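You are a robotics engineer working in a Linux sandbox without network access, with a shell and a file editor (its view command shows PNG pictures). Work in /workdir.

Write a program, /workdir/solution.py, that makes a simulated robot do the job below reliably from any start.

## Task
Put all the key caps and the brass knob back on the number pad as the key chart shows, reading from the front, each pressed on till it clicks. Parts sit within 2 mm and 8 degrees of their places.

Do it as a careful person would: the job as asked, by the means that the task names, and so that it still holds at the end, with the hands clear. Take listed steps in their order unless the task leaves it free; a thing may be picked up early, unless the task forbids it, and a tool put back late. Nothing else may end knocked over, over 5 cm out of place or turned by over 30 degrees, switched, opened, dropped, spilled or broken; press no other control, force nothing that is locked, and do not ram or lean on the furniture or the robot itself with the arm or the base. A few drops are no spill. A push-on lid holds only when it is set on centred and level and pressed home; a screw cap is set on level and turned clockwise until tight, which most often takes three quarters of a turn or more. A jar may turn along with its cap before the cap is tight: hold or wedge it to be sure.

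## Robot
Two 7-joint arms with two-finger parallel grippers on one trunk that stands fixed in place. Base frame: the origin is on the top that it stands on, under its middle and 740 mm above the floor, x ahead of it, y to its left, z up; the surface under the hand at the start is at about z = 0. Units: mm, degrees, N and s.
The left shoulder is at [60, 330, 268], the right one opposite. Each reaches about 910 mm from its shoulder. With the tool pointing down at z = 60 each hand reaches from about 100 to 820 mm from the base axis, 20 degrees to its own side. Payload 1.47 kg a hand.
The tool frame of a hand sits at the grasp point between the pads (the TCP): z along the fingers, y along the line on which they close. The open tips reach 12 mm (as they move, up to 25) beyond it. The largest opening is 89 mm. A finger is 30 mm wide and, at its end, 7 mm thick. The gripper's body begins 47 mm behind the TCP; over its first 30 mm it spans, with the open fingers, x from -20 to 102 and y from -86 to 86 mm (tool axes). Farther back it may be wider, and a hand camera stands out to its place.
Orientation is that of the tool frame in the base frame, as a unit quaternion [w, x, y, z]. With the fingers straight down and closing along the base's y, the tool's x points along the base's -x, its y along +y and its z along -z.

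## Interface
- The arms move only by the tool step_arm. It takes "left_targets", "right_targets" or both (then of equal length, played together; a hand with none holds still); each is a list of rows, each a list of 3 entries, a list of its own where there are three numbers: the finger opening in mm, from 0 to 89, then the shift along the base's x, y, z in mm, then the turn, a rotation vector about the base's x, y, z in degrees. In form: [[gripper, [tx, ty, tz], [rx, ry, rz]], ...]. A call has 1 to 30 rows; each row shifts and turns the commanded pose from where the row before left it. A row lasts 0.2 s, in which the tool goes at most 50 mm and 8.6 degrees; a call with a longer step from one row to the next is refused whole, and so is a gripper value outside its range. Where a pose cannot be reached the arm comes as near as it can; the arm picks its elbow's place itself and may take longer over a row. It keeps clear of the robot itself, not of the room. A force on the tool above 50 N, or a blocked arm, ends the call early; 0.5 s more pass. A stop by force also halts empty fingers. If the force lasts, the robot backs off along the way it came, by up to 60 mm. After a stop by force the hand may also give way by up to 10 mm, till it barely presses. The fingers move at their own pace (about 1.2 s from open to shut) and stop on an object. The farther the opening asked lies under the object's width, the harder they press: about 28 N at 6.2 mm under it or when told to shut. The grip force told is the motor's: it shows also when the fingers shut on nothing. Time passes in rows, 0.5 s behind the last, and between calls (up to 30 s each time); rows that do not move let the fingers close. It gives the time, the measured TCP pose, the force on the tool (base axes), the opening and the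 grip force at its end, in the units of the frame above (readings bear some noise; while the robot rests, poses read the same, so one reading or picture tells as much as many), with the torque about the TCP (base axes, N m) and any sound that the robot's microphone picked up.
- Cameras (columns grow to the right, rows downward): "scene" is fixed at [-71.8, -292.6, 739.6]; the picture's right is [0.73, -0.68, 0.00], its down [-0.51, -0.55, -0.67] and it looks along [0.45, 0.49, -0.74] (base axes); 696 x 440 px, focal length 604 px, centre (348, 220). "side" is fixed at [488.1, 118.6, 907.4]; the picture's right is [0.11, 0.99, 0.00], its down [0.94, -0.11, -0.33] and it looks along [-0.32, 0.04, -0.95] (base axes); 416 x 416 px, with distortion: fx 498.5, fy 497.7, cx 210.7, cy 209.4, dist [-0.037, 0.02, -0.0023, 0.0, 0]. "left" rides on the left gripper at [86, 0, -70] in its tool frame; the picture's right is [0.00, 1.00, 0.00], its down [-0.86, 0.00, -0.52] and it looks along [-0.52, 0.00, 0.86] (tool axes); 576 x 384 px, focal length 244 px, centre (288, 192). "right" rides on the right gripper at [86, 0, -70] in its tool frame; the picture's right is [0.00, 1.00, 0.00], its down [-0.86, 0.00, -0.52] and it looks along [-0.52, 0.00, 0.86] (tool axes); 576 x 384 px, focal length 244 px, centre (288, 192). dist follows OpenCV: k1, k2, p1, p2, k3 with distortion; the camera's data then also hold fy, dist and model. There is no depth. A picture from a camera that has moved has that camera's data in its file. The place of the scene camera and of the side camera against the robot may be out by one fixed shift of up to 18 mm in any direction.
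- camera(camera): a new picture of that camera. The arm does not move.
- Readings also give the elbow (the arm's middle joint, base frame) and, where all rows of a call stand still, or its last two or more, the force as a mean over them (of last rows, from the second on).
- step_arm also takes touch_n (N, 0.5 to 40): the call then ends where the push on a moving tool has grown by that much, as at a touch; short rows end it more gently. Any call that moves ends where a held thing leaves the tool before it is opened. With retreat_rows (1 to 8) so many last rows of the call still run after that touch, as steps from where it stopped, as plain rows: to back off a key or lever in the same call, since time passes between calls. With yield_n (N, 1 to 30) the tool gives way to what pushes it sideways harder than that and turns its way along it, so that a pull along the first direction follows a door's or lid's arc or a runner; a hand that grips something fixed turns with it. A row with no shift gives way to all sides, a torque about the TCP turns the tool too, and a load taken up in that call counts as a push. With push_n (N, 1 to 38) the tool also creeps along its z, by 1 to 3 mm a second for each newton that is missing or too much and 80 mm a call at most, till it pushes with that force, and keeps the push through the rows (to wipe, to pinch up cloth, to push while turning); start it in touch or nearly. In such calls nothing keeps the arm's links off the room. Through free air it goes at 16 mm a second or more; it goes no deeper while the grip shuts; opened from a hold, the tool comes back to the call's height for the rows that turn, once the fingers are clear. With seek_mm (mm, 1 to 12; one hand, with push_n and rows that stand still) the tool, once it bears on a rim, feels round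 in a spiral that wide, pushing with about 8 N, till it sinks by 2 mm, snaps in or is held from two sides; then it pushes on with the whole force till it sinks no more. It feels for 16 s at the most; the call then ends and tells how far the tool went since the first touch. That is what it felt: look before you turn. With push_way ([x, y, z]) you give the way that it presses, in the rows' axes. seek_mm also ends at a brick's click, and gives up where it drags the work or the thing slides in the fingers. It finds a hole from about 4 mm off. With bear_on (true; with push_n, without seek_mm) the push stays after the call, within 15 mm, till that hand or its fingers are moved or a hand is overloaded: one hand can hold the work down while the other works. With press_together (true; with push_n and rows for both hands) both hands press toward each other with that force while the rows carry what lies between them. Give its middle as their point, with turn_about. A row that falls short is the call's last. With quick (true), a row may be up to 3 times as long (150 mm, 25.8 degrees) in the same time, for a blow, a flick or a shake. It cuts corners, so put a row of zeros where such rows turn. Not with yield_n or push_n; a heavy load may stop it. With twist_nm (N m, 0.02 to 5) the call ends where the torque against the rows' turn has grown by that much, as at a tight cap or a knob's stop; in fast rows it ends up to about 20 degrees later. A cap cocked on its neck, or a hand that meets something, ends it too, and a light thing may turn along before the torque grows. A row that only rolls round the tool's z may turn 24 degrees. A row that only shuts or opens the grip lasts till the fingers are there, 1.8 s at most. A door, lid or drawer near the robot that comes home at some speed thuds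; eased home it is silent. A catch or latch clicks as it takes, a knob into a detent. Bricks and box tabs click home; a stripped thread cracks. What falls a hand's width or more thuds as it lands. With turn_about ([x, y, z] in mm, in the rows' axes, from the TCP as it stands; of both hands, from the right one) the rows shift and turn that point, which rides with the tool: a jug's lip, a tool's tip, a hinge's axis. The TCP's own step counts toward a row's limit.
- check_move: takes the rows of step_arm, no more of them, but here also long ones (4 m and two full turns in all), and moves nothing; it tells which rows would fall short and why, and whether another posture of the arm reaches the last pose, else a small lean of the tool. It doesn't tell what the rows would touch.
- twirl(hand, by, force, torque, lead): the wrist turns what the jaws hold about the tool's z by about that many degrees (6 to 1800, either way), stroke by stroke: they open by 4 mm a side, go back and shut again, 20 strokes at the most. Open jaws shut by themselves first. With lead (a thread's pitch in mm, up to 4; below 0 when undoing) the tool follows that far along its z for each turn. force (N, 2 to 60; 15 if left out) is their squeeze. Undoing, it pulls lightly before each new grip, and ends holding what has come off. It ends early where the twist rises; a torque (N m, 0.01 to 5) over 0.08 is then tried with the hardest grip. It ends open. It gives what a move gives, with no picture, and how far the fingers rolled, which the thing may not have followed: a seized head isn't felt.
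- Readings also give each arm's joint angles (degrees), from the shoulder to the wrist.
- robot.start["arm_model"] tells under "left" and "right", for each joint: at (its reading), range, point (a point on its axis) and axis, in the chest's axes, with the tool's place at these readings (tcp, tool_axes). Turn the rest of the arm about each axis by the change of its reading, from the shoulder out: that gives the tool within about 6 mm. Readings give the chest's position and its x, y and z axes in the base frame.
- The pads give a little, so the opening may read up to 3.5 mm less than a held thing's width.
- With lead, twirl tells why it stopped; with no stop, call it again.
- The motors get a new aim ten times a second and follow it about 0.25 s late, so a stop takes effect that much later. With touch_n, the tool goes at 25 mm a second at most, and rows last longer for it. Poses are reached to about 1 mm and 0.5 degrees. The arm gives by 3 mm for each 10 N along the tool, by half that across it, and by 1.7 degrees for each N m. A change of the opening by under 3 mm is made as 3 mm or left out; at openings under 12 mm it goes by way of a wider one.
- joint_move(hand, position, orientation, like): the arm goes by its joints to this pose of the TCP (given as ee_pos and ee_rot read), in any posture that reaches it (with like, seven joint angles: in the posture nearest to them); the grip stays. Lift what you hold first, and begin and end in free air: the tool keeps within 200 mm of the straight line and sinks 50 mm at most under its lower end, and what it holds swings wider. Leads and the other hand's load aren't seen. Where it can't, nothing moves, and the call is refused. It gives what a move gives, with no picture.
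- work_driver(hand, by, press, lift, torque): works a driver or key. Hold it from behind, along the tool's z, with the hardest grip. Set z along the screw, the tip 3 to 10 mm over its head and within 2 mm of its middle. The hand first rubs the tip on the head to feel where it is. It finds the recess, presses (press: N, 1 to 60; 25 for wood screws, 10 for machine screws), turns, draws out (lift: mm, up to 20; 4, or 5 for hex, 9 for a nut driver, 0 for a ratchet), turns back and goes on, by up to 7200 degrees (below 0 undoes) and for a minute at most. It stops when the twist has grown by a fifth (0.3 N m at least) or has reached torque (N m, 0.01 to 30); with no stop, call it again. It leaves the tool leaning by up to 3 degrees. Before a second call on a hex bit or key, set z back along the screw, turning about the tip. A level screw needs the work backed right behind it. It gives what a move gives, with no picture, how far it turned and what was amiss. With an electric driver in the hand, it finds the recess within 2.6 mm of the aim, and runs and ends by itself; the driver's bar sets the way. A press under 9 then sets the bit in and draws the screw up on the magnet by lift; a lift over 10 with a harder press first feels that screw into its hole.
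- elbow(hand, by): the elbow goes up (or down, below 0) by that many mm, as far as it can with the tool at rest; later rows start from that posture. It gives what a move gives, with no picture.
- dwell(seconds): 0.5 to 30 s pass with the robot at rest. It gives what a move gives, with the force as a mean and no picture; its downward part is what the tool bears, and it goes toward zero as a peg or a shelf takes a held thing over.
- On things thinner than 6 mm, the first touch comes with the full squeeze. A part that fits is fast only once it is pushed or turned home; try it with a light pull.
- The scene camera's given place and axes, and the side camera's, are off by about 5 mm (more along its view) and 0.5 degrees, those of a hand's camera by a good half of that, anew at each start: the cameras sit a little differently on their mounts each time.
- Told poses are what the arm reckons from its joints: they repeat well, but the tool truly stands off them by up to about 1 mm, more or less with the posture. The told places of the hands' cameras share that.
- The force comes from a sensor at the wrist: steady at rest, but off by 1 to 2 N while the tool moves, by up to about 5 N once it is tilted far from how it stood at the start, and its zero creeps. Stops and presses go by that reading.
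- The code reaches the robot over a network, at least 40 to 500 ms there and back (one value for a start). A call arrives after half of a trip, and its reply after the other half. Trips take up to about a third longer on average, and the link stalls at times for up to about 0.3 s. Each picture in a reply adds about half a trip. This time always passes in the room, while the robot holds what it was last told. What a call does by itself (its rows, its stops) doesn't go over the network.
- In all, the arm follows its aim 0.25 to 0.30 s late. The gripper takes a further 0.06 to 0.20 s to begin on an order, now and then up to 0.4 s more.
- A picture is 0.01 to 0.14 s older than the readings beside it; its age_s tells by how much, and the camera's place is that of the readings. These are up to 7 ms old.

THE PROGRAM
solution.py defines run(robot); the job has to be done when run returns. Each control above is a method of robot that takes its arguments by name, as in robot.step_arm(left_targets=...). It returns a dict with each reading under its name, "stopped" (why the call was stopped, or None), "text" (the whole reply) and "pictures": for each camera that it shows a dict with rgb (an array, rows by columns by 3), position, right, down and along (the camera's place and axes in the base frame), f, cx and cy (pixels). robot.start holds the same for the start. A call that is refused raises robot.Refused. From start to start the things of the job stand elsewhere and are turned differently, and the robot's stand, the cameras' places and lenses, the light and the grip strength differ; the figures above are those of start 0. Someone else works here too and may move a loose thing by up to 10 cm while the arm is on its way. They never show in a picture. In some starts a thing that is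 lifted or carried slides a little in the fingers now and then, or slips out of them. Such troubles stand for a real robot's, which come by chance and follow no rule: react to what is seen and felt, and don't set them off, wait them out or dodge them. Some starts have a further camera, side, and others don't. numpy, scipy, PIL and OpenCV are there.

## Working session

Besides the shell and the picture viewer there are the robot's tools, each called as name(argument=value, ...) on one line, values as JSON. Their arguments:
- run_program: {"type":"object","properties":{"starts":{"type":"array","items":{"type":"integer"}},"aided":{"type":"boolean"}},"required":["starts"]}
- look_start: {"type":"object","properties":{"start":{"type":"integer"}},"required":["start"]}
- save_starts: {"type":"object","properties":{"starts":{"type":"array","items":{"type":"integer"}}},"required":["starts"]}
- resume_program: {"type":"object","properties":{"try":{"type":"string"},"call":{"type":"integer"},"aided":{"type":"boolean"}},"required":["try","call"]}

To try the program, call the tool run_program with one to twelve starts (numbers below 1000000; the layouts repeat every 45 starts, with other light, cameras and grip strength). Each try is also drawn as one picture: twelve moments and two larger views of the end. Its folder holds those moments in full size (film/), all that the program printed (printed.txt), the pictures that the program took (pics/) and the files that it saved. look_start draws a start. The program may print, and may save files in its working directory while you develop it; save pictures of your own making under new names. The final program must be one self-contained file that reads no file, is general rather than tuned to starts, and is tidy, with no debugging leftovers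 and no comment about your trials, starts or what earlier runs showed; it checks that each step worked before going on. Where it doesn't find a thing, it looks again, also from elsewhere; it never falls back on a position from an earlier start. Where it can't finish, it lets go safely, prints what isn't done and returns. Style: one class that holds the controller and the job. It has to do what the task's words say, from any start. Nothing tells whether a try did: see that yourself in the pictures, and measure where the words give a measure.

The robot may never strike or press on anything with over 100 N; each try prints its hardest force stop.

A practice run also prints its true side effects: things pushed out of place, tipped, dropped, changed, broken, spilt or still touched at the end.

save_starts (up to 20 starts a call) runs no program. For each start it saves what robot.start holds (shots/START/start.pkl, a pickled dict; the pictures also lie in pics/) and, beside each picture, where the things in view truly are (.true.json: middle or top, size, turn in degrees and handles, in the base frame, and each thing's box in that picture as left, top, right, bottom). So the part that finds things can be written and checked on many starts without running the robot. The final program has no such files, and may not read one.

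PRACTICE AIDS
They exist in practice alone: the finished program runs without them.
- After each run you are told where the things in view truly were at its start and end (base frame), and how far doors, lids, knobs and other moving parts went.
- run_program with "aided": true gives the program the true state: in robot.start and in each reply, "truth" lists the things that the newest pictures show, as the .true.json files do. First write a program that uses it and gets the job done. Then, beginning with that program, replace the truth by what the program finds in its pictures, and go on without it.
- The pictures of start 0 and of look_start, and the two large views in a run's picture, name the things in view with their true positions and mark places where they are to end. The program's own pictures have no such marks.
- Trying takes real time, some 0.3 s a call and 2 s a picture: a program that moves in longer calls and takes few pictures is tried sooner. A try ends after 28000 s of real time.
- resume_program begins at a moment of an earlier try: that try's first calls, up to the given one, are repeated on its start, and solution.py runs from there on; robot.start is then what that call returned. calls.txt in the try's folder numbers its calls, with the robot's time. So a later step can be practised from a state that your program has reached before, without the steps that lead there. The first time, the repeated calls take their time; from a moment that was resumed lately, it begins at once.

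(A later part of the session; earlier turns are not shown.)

```bash
cd /workdir && sed -n 420,760p dev/job.py
```

```text
        across = np.r_[np.array([340, -340]) - here[:2], 0]
        opening = self.state["right_opening"]
        rows = [[opening, (lift / 3).tolist(), [0, 0, 0]]] * 3 + [[opening, (across / 15).tolist(), [0, 0, 0]]] * 15
        self.state = self.robot.step_arm(right_targets=rows)
        self.walls.append((np.array([0.0, -1.0, 0.0]), -self.state["right_ee_pos"][1] - 90))

    # ---------------------------------------------------------------- pictures

    def view_of(self, picture, mount):
        """A picture with its camera, shifted and turned on its mount."""
        axes = np.array([picture["right"], picture["down"], picture["along"]])
        rgb = picture["rgb"] / self.tint
        return {"rgb": rgb, "grey": rgb.mean(2), "f": picture["f"],
                "centre": np.array([picture["cx"], picture["cy"]]),
                "position": picture["position"] + mount[:3] @ axes,
                "axes": Rotation.from_rotvec(mount[3:], degrees=True).as_matrix() @ axes}

    def snapshot(self):
        return self.robot.camera(camera="left")["pictures"]["left"]

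    def look(self):
        return self.view_of(self.snapshot(), self.mount)

    def face(self, spot, yaws=range(0, 360, 45), heights=(TRAVEL_Z, 150.0, 210.0)):
        """Brings the hand's camera over a spot on the desk. Tells whether there was room for that."""
        for height in heights:
            options = []
            for yaw in yaws:
                position = np.r_[spot + 28 * heading(yaw), height]
                cost, posture = self.plan(facing(yaw), position)
                options.append((cost, position, facing(yaw), posture))
            cost, *pose = min(options, key=lambda option: option[0])
            if cost < 3:
                self.travel(*pose)
                return True
        return False

    # ---------------------------------------------------------------- the room

    def mat_outlines(self, view):
        """The green mats' outlines on the desk."""
        red, green, blue = cv2.split(cv2.GaussianBlur(view["rgb"], (0, 0), 1))
        teal = (green > 1.22 * red + 3) & (blue > red + 0.25 * (green - red)) & (green > blue)
        teal = cv2.morphologyEx(teal.astype(np.uint8), cv2.MORPH_OPEN, np.ones((3, 3)))
        outlines = []
        for contour in cv2.findContours(teal, cv2.RETR_EXTERNAL, cv2.CHAIN_APPROX_NONE)[0]:
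            hull = cv2.convexHull(unproject(view, contour[:, 0] + 0.5, MAT_TOP)[:, :2].astype(np.float32))[:, 0]
            if len(contour) > 40 and 3000 < cv2.contourArea(hull) < 36000:
                outlines.append(hull)
        return outlines

    def edge_beyond(self, view, points, yaw, overhang, reach):
        """The nearest long straight edge on the desk beyond the points: its normal and its offset."""
        image = np.log(cv2.GaussianBlur(view["rgb"], (0, 0), 0.8) + 8)
        edges = []
        for angle in yaw + np.arange(-20, 21):
            normal, along = heading(angle), heading(angle + 90)
            offsets = (points @ normal).max() + np.arange(0, reach, 2.0)
            span = np.linspace((points @ along).min() - overhang, (points @ along).max() + overhang, 80)
            grid = offsets[:, None, None] * normal + span[:, None] * along
            strip = sample(view, image, np.dstack([grid, np.zeros(grid.shape[:2])]))
            steps = strip[4:] - strip[:-4]
            visible = np.isfinite(steps[..., 0]).sum(1) > 20
            contrast = np.zeros(len(steps))
            contrast[visible] = np.linalg.norm(np.nanmedian(steps[visible], 1), axis=1)
            peaks = np.nonzero((contrast[1:-1] >= contrast[:-2]) & (contrast[1:-1] > contrast[2:]))[0] + 1
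            edges += [(contrast[i], 2 * i, normal, offsets[i + 2]) for i in peaks if contrast[i] > 0.15]
        if not edges:
            return heading(yaw), (points @ heading(yaw)).max() + 25
        clear = min(0.45, 0.5 * max(edge[0] for edge in edges))
        nearest = min(edge[1] for edge in edges if edge[0] > clear)
        return max((edge for edge in edges if edge[1] < nearest + 16), key=lambda edge: edge[0])[2:]

    def read_room(self, view):
        """Finds the two mats, the wall beside them and the key chart that leans behind them."""
        mats = sorted(self.mat_outlines(view), key=lambda outline: -outline[:, 1].mean())
        if len(mats) < 2:
            raise Setback("the mats are not in view")
        self.mats = mats[:2]
        wall, wall_offset = self.edge_beyond(view, mats[0], 90, 40, 200)
        ahead = np.degrees(np.arctan2(wall[1], wall[0])) - 90
        chart, chart_offset = self.edge_beyond(view, np.vstack(self.mats), ahead, -30, 150)
        self.ahead = ahead
        self.walls[1:] = [(np.r_[wall, 0], wall_offset - 10), (np.r_[0.866 * chart, -0.5], 0.866 * (chart_offset - 5))]

    def widen_mats(self, view):
        """Adds what the view shows of the mats to their outlines."""
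        for outline in self.mat_outlines(view):
            for index, mat in enumerate(self.mats):
                joined = cv2.convexHull(np.vstack([mat, outline]))[:, 0]
                if cv2.contourArea(joined) < 36000 and cv2.intersectConvexConvex(mat, outline)[0] > 500:
                    self.mats[index] = joined

    def read_tint(self, view):
        """Takes the light's colour from the grey desk around the mats."""
        rims = []
        for mat in self.mats:
            corners = cv2.boxPoints(cv2.minAreaRect(mat))
            rim = np.linspace(corners, np.roll(corners, 1, 0), 25).reshape(-1, 2)
            rims.append(rim + 0.12 * (rim - corners.mean(0)))
        rims = np.array(rims)
        colours = sample(view, view["rgb"], np.dstack([rims, np.zeros(rims.shape[:2])])).reshape(-1, 3)
        colours = colours[colours.mean(1) > 30]
        self.tint *= np.median(colours / colours.mean(1, keepdims=True), 0)

    # ---------------------------------------------------------------- finding the parts

    def read_legends(self):
        ink = np.frombuffer(zlib.decompress(base64.b64decode(LEGENDS)), np.uint8).reshape(-1, 35) / np.float32(7)
        ends = np.cumsum([80 if name == "plus" else 35 for name in CHART])
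        self.legends = dict(zip(CHART, np.split(ink, ends[:-1])))

    def pattern(self, name, scale, blur, margin):
        """How a cap's top looks from above, with so many mm around it."""
        key = name, scale, blur, margin
        if key not in self.patterns:
            face, ink, around = {"enter": (1, 0.6, 0.75)}.get(name, (0.3, 1, 0.3) if name in DARK_CAPS else (1, 0.15, 0.65))
            image = np.full((440, 440), around, np.float32)
            width, height = (round(5 * mm) for mm in TOPS[name])
            image[220 - height:220 + height, 220 - width:220 + width] = face
            legend = cv2.resize(self.legends[name], None, fx=4, fy=4, interpolation=cv2.INTER_CUBIC)
            image[220 - len(legend) // 2:220 + len(legend) // 2, 150:290] += legend * (ink - face)
            image = cv2.GaussianBlur(image, (0, 0), 10 * blur)
            size = [round((mm + 2 * margin) * scale) for mm in TOPS[name]]
            shrink = np.c_[np.eye(2), np.zeros(2)] * scale / 10
            shrink[:, 2] = (np.array(size) - 1) / 2 - 219.5 * scale / 10
            self.patterns[key] = cv2.warpAffine(image, shrink, size)
        return self.patterns[key]

    def match(self, view, image, pattern, scale, centre, yaw, reach, compare=correlate):
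        """The best place for a pattern within reach of centre: its likeness and the place."""
        size = (np.array(pattern.shape[::-1]) + 2 * round(reach * scale)) / scale
        scores = compare(top_view(view, image, centre, yaw, size, scale), pattern)
        row, column = np.unravel_index(scores.argmax(), scores.shape)
        right, down = np.array([summit(scores[row], column), summit(scores[:, column], row)]) - round(reach * scale)
        return scores.max(), centre + np.r_[right * heading(yaw) - down * heading(yaw + 90), 0] / scale

    def fit_cap(self, view, name, centre, yaw, reach=2.0, play=9):
        """Lays a cap's legend on the picture near a guess: likeness, middle of the top, yaw."""
        blur = max((0.25, 0.55, 0.9), key=lambda blur: self.match(
            view, view["grey"], self.pattern(name, 4, blur, -0.9), 4, centre, yaw, reach)[0])
        if play:
            rim = self.pattern(name, 4, blur, 0.8 if name in ("enter", "dot", "zero") else -0.4)
            scores = [self.match(view, view["grey"], rim, 4, centre, yaw + by, reach)[0] for by in range(-play, play + 1, 3)]
            yaw = yaw - play + 3 * summit(scores, int(np.argmax(scores)))
        return (*self.match(view, view["grey"], self.pattern(name, 4, blur, -0.9), 4, centre, yaw, reach), yaw)

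    def fit_knob(self, view, centre, reach):
        """Lays the far rim of the knob's top on the picture near a guess: likeness, middle of the top, yaw."""
        away = centre[:2] - view["position"][:2]
        yaw = np.degrees(np.arctan2(away[1], away[0]))
        red, green, blue = cv2.split(view["rgb"])
        brass = np.clip(np.minimum(red, 1.4 * green) - 1.25 * blue, 0, None) / (view["grey"] + 60)
        rows, columns = np.mgrid[-49.5:50, -9.5:50] / 4
        rim = 1 / (1 + np.exp((np.hypot(rows, columns) - TOPS[KNOB][0] / 2) / 0.35))
        ahead = np.r_[5 * heading(yaw), -KNOB_CHAMFER]
        score, place = self.match(view, brass, rim.astype(np.float32), 4, centre + ahead, yaw, reach)
        return score, place - ahead, 0.0

    def colour_of(self, view, name, centre, yaw):
        """Hue in degrees and saturation of a part's top."""
        patch = top_view(view, view["rgb"], centre, yaw, np.subtract(TOPS[name], 5), 1)
        hue, saturation, _ = cv2.cvtColor(np.median(patch, (0, 1), keepdims=True), cv2.COLOR_RGB2HSV)[0, 0]
        return hue, saturation

    def looks_like(self, view, name, centre, yaw):
        hue, saturation = self.colour_of(view, name, centre, yaw)
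        if name == KNOB:
            return 33 < hue < 64 and saturation > 0.35
        if name == "enter":
            return hue < 40 and saturation > 0.45
        return saturation < 0.45 and (name in DARK_CAPS or 5 < hue < 90 or saturation < 0.12)

    def legend_guesses(self, view, centre, size):
        """Rough places and turns of whatever resembles a legend in a square around centre."""
        scale, guesses = 1.5, []
        grey = cv2.GaussianBlur(view["grey"], (0, 0), 0.6)
        for yaw in range(0, 90, 10):
            plan = top_view(view, grey, centre, yaw, (size, size), scale)
            for name in set(CHART) - {"enter"}:
                for quarter in range(4):
                    pattern = np.rot90(self.pattern(name, scale, 0.7, 1.2 if name == "dot" else 0), quarter)
                    _, score, _, corner = cv2.minMaxLoc(correlate(plan, pattern))
                    right, down = (corner + np.array(pattern.shape[::-1]) / 2 - len(plan) / 2) / scale
                    place = centre + np.r_[right * heading(yaw) - down * heading(yaw + 90), 0]
                    guesses.append((score, name, place, yaw + 90 * quarter))
        kept = []
        for score, name, place, yaw in sorted(guesses, key=lambda guess: -guess[0]):
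            near = [guess for guess in kept if np.linalg.norm(guess[1] - place) < 6]
            known = any(other == name and abs(wrap(yaw - angle)) < 25 for other, _, angle in near)
            if score > 0.55 and len(near) < 6 and not known:
                kept.append((name, place, yaw))
        return kept

    def coloured_blobs(self, view, centre, size):
        """Middles and long axes of the orange or yellow things of a part's size in a square around centre."""
        hue, saturation, value = cv2.split(cv2.cvtColor(
            top_view(view, cv2.GaussianBlur(view["rgb"], (0, 0), 0.7), centre, 0, (size, size), 2), cv2.COLOR_RGB2HSV))
        mask = ((hue > 8) & (hue < 64) & (saturation > 0.42) & (value > 35)).astype(np.uint8)
        blobs = []
        for contour in cv2.findContours(cv2.morphologyEx(mask, cv2.MORPH_OPEN, np.ones((7, 7))),
                                        cv2.RETR_EXTERNAL, cv2.CHAIN_APPROX_SIMPLE)[0]:
            moments = cv2.moments(contour)
            if 150 < moments["m00"] / 4 < 1500:
                right, down = (np.array([moments["m10"], moments["m01"]]) / moments["m00"] + 0.5 - len(mask) / 2) / 2
                axis = -np.degrees(np.arctan2(2 * moments["mu11"], moments["mu20"] - moments["mu02"])) / 2
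                blobs.append((centre + (right, -down, 0), axis, moments["m00"] / 4))
        return blobs

    def parts_in(self, view, spot, size):
        """The upright parts in a square around a spot on the desk, by name: likeness, middle of the top, yaw."""
        centre = np.r_[spot, CAP_TOP]
        fits = [(*self.fit_cap(view, name, place, yaw), name) for name, place, yaw in self.legend_guesses(view, centre, size)]
        for place, axis, area in self.coloured_blobs(view, centre - 6.3 * UP, size):
            if area > 520:
                fits += [(*self.fit_cap(view, "enter", place + 6.3 * UP, axis + side, 1.6, 15), "enter") for side in (-90, 90)]
            pixel = project(view, place[None])
            fits.append((*self.fit_knob(view, unproject(view, pixel, KNOB_TOP)[0], 7), KNOB))
        parts = {}
        for score, place, yaw, name in sorted(fits, key=lambda fit: -fit[0]):
            column, row = project(view, place)
            clear = 12 < column < view["grey"].shape[1] - 12 and 12 < row < 0.58 * len(view["grey"])
            taken = any(np.linalg.norm(place - other) < 14 for _, other, _ in parts.values())
            if score > LIKENESS.get(name, 0.87) and clear and not taken and name not in parts and self.looks_like(view, name, place, yaw):
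                parts[name] = score, place, yaw
        return parts

    # ---------------------------------------------------------------- the pad

    def red_spots(self, view):
        """Pixel centres of the switches' red stems."""
        red, green, blue = cv2.split(cv2.GaussianBlur(view["rgb"], (0, 0), 0.6))
        redness = red - np.maximum(green, blue)
        mask = (redness > 12) & (green < 0.62 * red) & (green - blue < 0.3 * redness)
        count, labels, boxes, _ = cv2.connectedComponentsWithStats(mask.astype(np.uint8))
        spots = []
        for label, (x, y, width, height, area) in enumerate(boxes):
            if 5 < area < 500 and x > 2 and y > 2:
                patch = redness[y - 2:y + height + 2, x - 2:x + width + 2]
                weights = np.clip((patch / np.percentile(redness[labels == label], 90) - 0.25) / 0.3, 0, 1)
                moments = cv2.moments(weights)
                spots.append(np.array([moments["m10"], moments["m01"]]) / moments["m00"] + (x - 1.5, y - 1.5))
        return np.reshape(spots, (-1, 2))

    def on_pad(self, places, height, pad=None):
        """Room coordinates of places on the pad, which is given as x, y, rise and yaw."""
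        pad = self.pad if pad is None else pad
        places = np.array(places, float)
        points = np.concatenate([places, np.broadcast_to(height, places.shape[:-1])[..., None]], -1)
        return points @ turn("z", pad[3]).T + pad[:3]

    def match_stems(self, view):
        """The pad's pose from the pattern of its bare stems, or None."""
        spots = unproject(view, self.red_spots(view), STEM_MIDDLE)[:, :2]
        seats = np.array(list(SEATS.values()))
        best, pose = 11, None
        for yaw in self.ahead + np.arange(-45, 46, 2) if len(spots) else []:
            origins = spots[:, None] - seats @ turn("z", yaw)[:2, :2].T
            origins = origins.reshape(-1, 2)
            votes = np.maximum(0, 1 - np.sum((origins[:, None] - origins) ** 2, 2) / 36).sum(1)
            if votes.max() > best:
                best, pose = votes.max(), np.r_[origins[votes.argmax()], 0, yaw]
        return pose

    def find_pad(self):
        middle = np.mean([outline.mean(0) for outline in self.mats], 0)
        for offset in [(0, 0), (50, 0), (-50, 0), (0, 50), (0, -50)]:
            if self.face(middle + offset):
                self.pad = self.match_stems(self.look())
                if self.pad is not None:
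                    return
        raise Setback("the number pad was not found")

    def calibrate(self):
        """Finds how the camera sits on the hand, from a touch on a stem and views of the stems."""
        seats = np.array(list(SEATS.values()))
        middle = self.on_pad(SEATS["five"], STEM_TOP)
        sights, rises = [], []
        for yaw in self.pad[3] + np.array([0, 90, 180, 270]):
            high, low = np.r_[middle[:2], 150], np.r_[middle[:2] + 25 * heading(yaw), 72]
            cost, posture = self.plan(facing(yaw), high, low, middle + 24 * UP)
            if cost > 3:
                continue
            self.travel(high, facing(yaw), posture)
            pictures = [self.snapshot()]
            self.slide(low)
            pictures.append(self.snapshot())
            self.approach(middle + 30 * UP)
            rises.append(self.feel_down(12) - tip_reach(0) - STEM_TOP)
            self.rise()
            for picture in pictures:
                view = self.view_of(picture, self.mount)
                spots, pad = self.red_spots(view), self.match_stems(view)
                if pad is not None:
                    stems = self.on_pad(seats, STEM_MIDDLE, pad)
                    gaps = np.linalg.norm(unproject(view, spots, STEM_MIDDLE)[:, None] - stems, axis=2)
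                    near = gaps.min(1) < 6
                    sights.append((picture, spots[near], seats[gaps.argmin(1)[near]]))
        if len(rises) < 2 or len(sights) < 3:
            raise Setback("the pad could not be measured")
        rise = np.median(rises)

        def misfit(guess):
            pad = np.r_[guess[6:8], rise, guess[8]]
            return np.concatenate([(project(self.view_of(picture, guess[:6]), self.on_pad(places, STEM_MIDDLE, pad)) - spots).ravel()
                                   for picture, spots, places in sights] + [guess[:3] / 5, guess[3:6] * 2])

        fit = least_squares(misfit, np.r_[self.mount, self.pad[[0, 1, 3]]], loss="soft_l1", f_scale=0.5)
        self.mount, self.pad = fit.x[:6], np.r_[fit.x[6:8], rise, fit.x[8]]
        self.read_room(self.view_of(self.robot.start["pictures"]["left"], self.mount))
        for picture, _, _ in sights:
            self.widen_mats(self.view_of(picture, self.mount))
        self.read_tint(self.view_of(sights[0][0], self.mount))
        print("calib", np.round(fit.x, 2), np.round(rises, 2), np.sqrt(np.mean(fit.fun ** 2)).round(2), [len(s[1]) for s in sights])

    def measure_pad(self, view):
        """The pad's pose as this picture shows it, from the bare stems and the seated caps' legends."""
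        sights = []
        spots = self.red_spots(view)
        for name, seat in SEATS.items():
            height = SEATED_TOP if name in self.seated else STEM_MIDDLE
            expected = self.on_pad(seat, height)
            column, row = project(view, expected)
            if not 22 < row < 185:
                continue
            if name in self.seated:
                score, place, _ = self.fit_cap(view, name, expected, self.pad[3] - 90, 3.0, 0)
                if score > LIKENESS.get(name, 0.87):
                    sights.append((seat, height, project(view, place), 1.0))
            elif len(spots):
                gaps = np.linalg.norm(unproject(view, spots, expected[2]) - expected, axis=1)
                shaded = any(np.linalg.norm(SEATS[other] - seat) < 31 for other in self.seated)
                if gaps.min() < 4:
                    sights.append((seat, height, spots[gaps.argmin()], 0.5 if shaded else 1.0))
        if len(sights) < 6:
            raise Setback("the pad is not seen where it was")
        seats, heights, pixels, weights = (np.array(part) for part in zip(*sights))

        def misfit(pad):
            misses = (project(view, self.on_pad(seats, heights, pad)) - pixels) * weights[:, None]
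            return np.r_[misses.ravel(), (pad[2] - self.pad[2]) * 0.5]
```

```bash
cd /workdir && sed -n '760,$p' dev/job.py
```

```text
            return np.r_[misses.ravel(), (pad[2] - self.pad[2]) * 0.5]

        fit = least_squares(misfit, self.pad, loss="soft_l1", f_scale=0.4)
        print("   pad", len(sights), np.round(fit.x - self.pad, 2), np.sqrt(np.mean(fit.fun ** 2)).round(2))
        return fit.x

    # ---------------------------------------------------------------- searching

    def note_parts(self, view, spot, size):
        """Takes note of the loose parts that the picture shows around a spot."""
        found = self.parts_in(view, spot, size)
        for name, (score, place, yaw) in found.items():
            on_pad = (np.abs((place - self.pad[:3]) @ turn("z", self.pad[3]))[:2] < (80, 55)).all()
            if name in self.seated or on_pad:
                continue
            rivals = [other for other, (_, there, _) in self.loose.items() if np.linalg.norm(there - place) < 14]
            if size < 100 or all(self.loose[other][0] < score for other in rivals + [name] if other in self.loose):
                for other in rivals:
                    del self.loose[other]
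                self.loose[name] = score, place, yaw
        return found

    def search(self, names, near=None):
        """Looks over the mats and then around them, or around a spot, till the named parts are seen."""
        grid = self.pad[:2] + np.mgrid[-240:241:12, -380:381:12].reshape(2, -1).T
        points = np.c_[grid, np.full(len(grid), CAP_TOP)]
        inside = np.array([max(cv2.pointPolygonTest(mat, tuple(point), True) for mat in self.mats) for point in grid])
        worth = np.where(inside > -8, 1.0, 0.05 * (inside > -115))
        if near is not None:
            worth += 2.0 * (np.linalg.norm(grid - near[:2], axis=1) < 110)
        for normal, offset in self.walls:
            worth[points @ normal > offset + 5] = 0
        worth[np.linalg.norm(grid - self.pivots[0, :2], axis=1) < 75] = 0
        neighbours = np.linalg.norm(grid[:, None] - grid, axis=2) < 70
        while worth.max() > 0 and not all(name in self.loose for name in names):
            spot = grid[(neighbours @ worth).argmax()]
            if not self.face(spot):
                worth[np.linalg.norm(grid - spot, axis=1) < 71] = 0
                continue
            view = self.look()
            self.note_parts(view, spot, 250)
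            column, row = project(view, points).T
            away = np.linalg.norm(grid - spot, axis=1)
            worth[(np.abs(column - 288) < 250) & (row > 35) & (row < 200) & (away < 110) | (away < 40)] = 0

    # ---------------------------------------------------------------- choosing a grip

    def height_of(self, name):
        return KNOB_HEIGHT if name == KNOB else CAP_HEIGHT

    def seat_of(self, name):
        return SHAFT if name == KNOB else SEATS[name]

    def top_in_grip(self, name, turned):
        """The top's length along the fingers' width, and its width between them."""
        return TOPS[name][::-1] if turned % 180 else TOPS[name]

    def fingers_are_free(self, name, grip):
        """Whether the open fingers stand clear of the other loose parts."""
        _, place, yaw = self.loose[name]
        yaw, width = yaw + grip.turn, self.top_in_grip(name, grip.turn)[1]
        middle = place[:2] + grip.offset * heading(yaw)
        fingers = [(tuple(middle + side * (width / 2 + 7) * heading(yaw + 90)), (33, 12), yaw) for side in (-1, 1)]
        for other, (_, there, angle) in self.loose.items():
            top = tuple(there[:2]), tuple(np.add(TOPS[other], 1)), angle
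            if other != name and any(cv2.rotatedRectangleIntersection(finger, top)[0] for finger in fingers):
                return False
        return True

    def pick_stops(self, place, yaw, grip):
        """The tool's orientation over a part's top, and where it goes: to arrive, to look, and down at the top."""
        rotation = facing(yaw + grip.turn, grip.lean)
        top = place + np.r_[grip.offset * heading(yaw + grip.turn), 0]
        return rotation, *(top - rotation[:, 2] * away for away in (90, 70, 21))

    def pad_stops(self, name, yaw):
        """The tool's orientation at the pad, and where it goes: to arrive, to look, and down at the seat."""
        outlook = self.pad[:2] + 35 * heading(yaw)
        return facing(yaw), np.r_[outlook, TRAVEL_Z], np.r_[outlook, 80], self.on_pad(self.seat_of(name), 58)

    def choose_grip(self, name, direct):
        """The easiest grip to set the part on with, or else just to move it with; None if all are cramped."""
        _, place, yaw = self.loose[name]
        best, choice = 4.0 if direct else np.inf, None
        for turned in range(0, 360, 30 if name == KNOB else 90):
            slack = max(0, self.top_in_grip(name, turned)[1] - 16) / 2
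            grips = (Grip(turned, offset, 0, None) for offset in ((0, -5, 5) if direct else (0, -5, 5, -12, 12)))
            upright = next((grip for grip in grips if self.fingers_are_free(name, grip)), None)
            for lean in () if upright is None else (0,) if direct else (0, -10, 10, -20, 20):
                grip = upright._replace(lean=lean)
                cost, posture = self.plan(*self.pick_stops(place, yaw, grip), slack=slack)
                cost += abs(grip.offset) / 8 + abs(lean) / 25 + slack / 20
                for seat_yaw in self.pad[3] + np.array([0, 180] if name == KNOB else [turned - 90]):
                    total = cost
                    if direct and cost < best:
                        total += self.plan(*self.pad_stops(name, seat_yaw), slack=slack, after=posture)[0]
                    if total < best:
                        best, choice = total, grip._replace(seat_yaw=seat_yaw)
        print(name, "grip", choice and np.round(choice), round(best, 2))
        return choice

    # ---------------------------------------------------------------- handling a part

    def holds_something(self):
        return self.state["left_opening"] > self.opening + 3 and self.state["left_grasp_force"] > 5

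    def check_hold(self, name, grip):
        if not self.holds_something() or abs(self.state["left_opening"] - self.top_in_grip(name, grip.turn)[1] - 1) > 3:
            raise Setback("it is not in the fingers as it should be")

    def pick(self, name, grip, depth):
        """Takes the part by so many mm of its sides. Gives how far its top lies beyond the TCP."""
        _, expected, expected_yaw = self.loose.pop(name)
        self.last_seen[name] = expected
        length, width = self.top_in_grip(name, grip.turn)
        rotation, above, outlook, low = self.pick_stops(expected, expected_yaw, grip)
        self.travel(above, rotation, self.plan(rotation, above, outlook, low)[1])
        self.slide(outlook, opening=0)
        view = self.look()
        self.note_parts(view, expected[:2], 70)
        if name not in self.loose:
            raise Setback("it is no longer where it was seen")
        _, place, yaw = self.loose[name]
        if np.linalg.norm(place - expected) > 8 or abs(wrap(yaw - expected_yaw)) > 15 or not self.fingers_are_free(name, grip):
            raise Setback("it does not lie as it was seen")
        rotation, _, _, low = self.pick_stops(place, yaw, grip)
        edge = min(length / 2, 15) * np.tan(np.radians(abs(grip.lean)))
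        touch = low - rotation[:, 2] * (tip_reach(0) - 21) + edge * UP
        self.approach(touch + 3.5 * UP, rotation)
        top = place[2] + self.feel_down(10.5) - touch[2]
        place = unproject(view, project(view, place[None]), top)[0]
        low = self.pick_stops(place, yaw, grip)[3] - rotation[:, 2] * (tip_reach(width) - 21)
        self.slide(np.r_[low[:2], self.aim[2] + 4.5])
        self.slide(opening=width + 10, rest=1)
        self.sink_to(low[2] - depth)
        self.slide(opening=width - 7, rest=2)
        depth = low[2] - self.position[2]
        print("   top", round(top, 2), "depth", round(depth, 2), "opening", self.state["left_opening"], np.round((place - self.position) @ self.rotation, 2))
        del self.loose[name]
        self.slide(above)
        self.check_hold(name, grip)
        return tip_reach(width) - depth

    def held_place(self, view, name, grip, beyond):
        """Where the middle of the held part's top is, in the tool's axes."""
        expected = np.array([grip.offset, 0, beyond])
        tilts, fits = np.arange(-24, 25, 4), []
        for tilt in [0] if name == KNOB else tilts:
            axes = self.rotation @ turn("y", tilt) @ DOWN
            local = dict(view, position=(view["position"] - self.position - self.rotation @ expected) @ axes,
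                         axes=view["axes"] @ axes)
            if name == KNOB:
                fits.append(self.fit_knob(local, np.zeros(3), 5)[:2])
            else:
                fits.append(self.fit_shaded(local, name, np.zeros(3), -grip.turn, 5))
        scores = [fit[0] for fit in fits]
        best = int(np.argmax(scores))
        tilt = 0 if name == KNOB else tilts[0] + 4 * summit(scores, best)
        shift = DOWN @ fits[len(fits) // 2][1]
        print("   held", round(scores[best], 2), np.round(shift[:2], 2), "tilt", round(tilt, 1), self.state["left_opening"])
        if scores[best] < LIKENESS.get(name, 0.87) - 0.1 or abs(tilt) > 8 or np.linalg.norm(shift) > 3:
            raise Setback("it has slid in the fingers")
        return expected + shift

    def fit_shaded(self, view, name, centre, yaw, reach):
        """Lays a cap's legend on a shaded part of the picture: likeness, middle of the top."""
        patterns = [self.pattern(name, 4, blur, -0.9) for blur in (0.25, 0.55, 0.9)]
        if name in ("zero", "enter"):
            row, column = np.array(patterns[0].shape) // 2 - 26
            patterns = [pattern[row:row + 52, column:column + 52] for pattern in patterns]
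        fits = (self.match(view, view["grey"], pattern, 4, centre, yaw, reach, correlate_shaded) for pattern in patterns)
        return max(fits, key=lambda fit: fit[0])

    def has_neighbour(self, name):
        """Whether a seated cap stands so near the part's seat that the fingers come to rest on it."""
        gaps = (np.abs(self.seat_of(name) - self.seat_of(other)) - np.add(TOPS[name], TOPS[other])[::-1] / 2
                for other in self.seated)
        return any(gap.max() < 7 for gap in gaps)

    def lower_onto_stem(self, name, grip, held, pad):
        """Lowers the held part till its stem is in the socket, as felt or, where it cannot sink far, as seen."""
        perch = self.on_pad(self.seat_of(name), STEM_TOP + self.height_of(name), pad)
        hemmed_in = self.has_neighbour(name)
        for shift in [(0, 0)] * 3 if hemmed_in else FEELERS:
            landing = perch + self.rotation @ (np.r_[shift, 0] - held)
            self.slide(np.r_[landing[:2], self.aim[2]])
            self.approach(landing + 2.5 * UP)
            sunk = landing[2] - self.feel_down(12, force=2.2)
            print("   sunk", round(sunk, 2), np.round((self.position - landing) @ self.aim_rot, 1)[:2])
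            if sunk > (2.2 if name == KNOB else 1.4):
                return
            held = self.held_place(self.look(), name, grip, held[2])
            miss = self.position + self.rotation @ held - perch
            if hemmed_in and sunk > -1.6 and np.linalg.norm(miss[:2]) < 1.15:
                return
            self.slide(np.r_[self.aim[:2], landing[2] + 4.5])
        raise Setback("it did not go onto its stem")

    def sits_on_pad(self, view, name, height):
        """Whether the picture shows the part level over its seat, reading from the front."""
        expected = self.on_pad(self.seat_of(name), height)
        if name == KNOB:
            score, place, _ = self.fit_knob(view, expected, 5)
        else:
            score, place = self.fit_shaded(view, name, expected, self.pad[3] - 90, 5)
        print("   sits", name, round(score, 2), np.round((place - expected) @ turn("z", self.pad[3]), 1)[:2], 0 if name == KNOB else round(wrap(self.fit_cap(view, name, place, self.pad[3] - 90)[2] - self.pad[3] + 90), 1))
        return score > LIKENESS.get(name, 0.87) - 0.1 and np.linalg.norm(place - expected) < 3

    def press_home(self, name, pad):
        """Presses on the part with the shut fingers, ever harder, till it clicks."""
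        touch = self.on_pad(self.seat_of(name), RESTING_TOP + tip_reach(0), pad)
        self.slide(np.r_[touch[:2], self.aim[2]])
        self.slide(touch + 2.5 * UP, touch_n=5)
        for depth in (10, 13, 16, 19) if name == KNOB else (5, 8, 11, 14, 17):
            at_limit = self.slide(touch - depth * UP, step=0.45, touch_n=max(1, 39 - max(0, self.state["left_wrist_force"][2])))
            print("   press", depth, round(touch[2] - self.position[2], 2), self.clicks, self.state["left_wrist_force"][2])
            if self.clicks:
                return
            if at_limit:
                break
        raise Setback("it did not click")

    def set_on(self, name, grip, beyond):
        """Carries the held part to the pad, leaves it on its stem and presses it home."""
        rotation, above, outlook, low = self.pad_stops(name, grip.seat_yaw)
        self.travel(above, rotation, self.plan(rotation, above, outlook, low)[1])
        self.slide(outlook)
        self.check_hold(name, grip)
        view = self.look()
        pad = self.measure_pad(view)
        self.pad[[0, 1, 3]] = pad[[0, 1, 3]]
        pad[2] = (pad[2] + self.pad[2]) / 2
        held = self.held_place(view, name, grip, beyond)
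        self.clicks = 0
        self.lower_onto_stem(name, grip, held, pad)
        self.check_hold(name, grip)
        self.last_seen[name] = self.position
        self.slide(opening=self.state["left_opening"] + 7, rest=2)
        self.rise(76)
        self.slide(self.aim + np.r_[25 * heading(grip.seat_yaw), 0], opening=0, rest=2)
        if not self.sits_on_pad(self.look(), name, RESTING_TOP):
            raise Setback("it did not stay on its stem")
        self.press_home(name, pad)
        self.seated.add(name)
        self.rise()

    def put_down(self, name, grip):
        """Sets the held part down on a clear, easily reached spot of a mat, turned as on the pad."""
        spots = self.pad[:2] + np.mgrid[-96:97:12, -240:241:12].reshape(2, -1).T
        spots = spots[[max(cv2.pointPolygonTest(mat, tuple(spot), True) for mat in self.mats) > 24 for spot in spots]]
        room = np.min([np.linalg.norm(spots - place[:2], axis=1) for _, place, _ in self.loose.values()]
                      + [np.full(len(spots), 50)], 0)
        spots = spots[np.argsort(np.linalg.norm(spots - self.pad[:2] + (0, 20), axis=1) - 10 * room)]
        for spot in spots[:24:3]:
            place = np.r_[spot, MAT_TOP + self.height_of(name)]
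            ways = [(yaw, self.pick_stops(place, yaw, grip)) for yaw in self.pad[3] + np.arange(0, 360, 90)]
            (cost, posture), yaw, (rotation, above, _, low) = min(
                ((self.plan(*stops), yaw, stops) for yaw, stops in ways), key=lambda way: way[0][0])
            if cost > 3:
                continue
            self.travel(above, rotation, posture)
            if self.slide(low + 6 * UP, touch_n=4):
                continue
            self.feel_down(17)
            self.slide(opening=self.state["left_opening"] + 10, rest=2)
            self.slide(above)
            self.loose[name] = 0.0, place, 0.0 if name == KNOB else yaw
            return
        raise Setback("there is no clear spot to set it down")

    def refit(self, name, may_move_it):
        """One attempt at a part."""
        self.search([name], self.last_seen.get(name))
        if name not in self.loose:
            raise Setback("it was not found")
        grip = self.choose_grip(name, direct=True)
        direct = grip is not None
        if not direct and may_move_it:
            grip = self.choose_grip(name, direct=False)
        if grip is None:
            raise Setback("there is no room to take it")
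        try:
            beyond = self.pick(name, grip, 8.0 if name == KNOB else 2.5 if direct else 4.0)
            if direct:
                self.set_on(name, grip, beyond)
        finally:
            if self.holds_something():
                self.put_down(name, grip)

    # ---------------------------------------------------------------- the job

    def get_ready(self):
        self.park_right_arm()
        self.slide(opening=0, rest=2)
        self.read_room(self.view_of(self.robot.start["pictures"]["left"], self.mount))
        self.find_pad()
        self.calibrate()
        self.search(ORDER)

    def refit_all(self):
        attempts = dict.fromkeys(ORDER, 0)
        while True:
            waiting = [name for name in ORDER if name not in self.seated and attempts[name] < 5]
            if not waiting:
                return
            name = min(waiting, key=lambda name: (name == KNOB, attempts[name] // 2))
            attempts[name] += 1
            try:
                self.refit(name, may_move_it=attempts[name] > 2)
            except Setback as setback:
                print(f"{name}: {setback}")
                self.rise()
```

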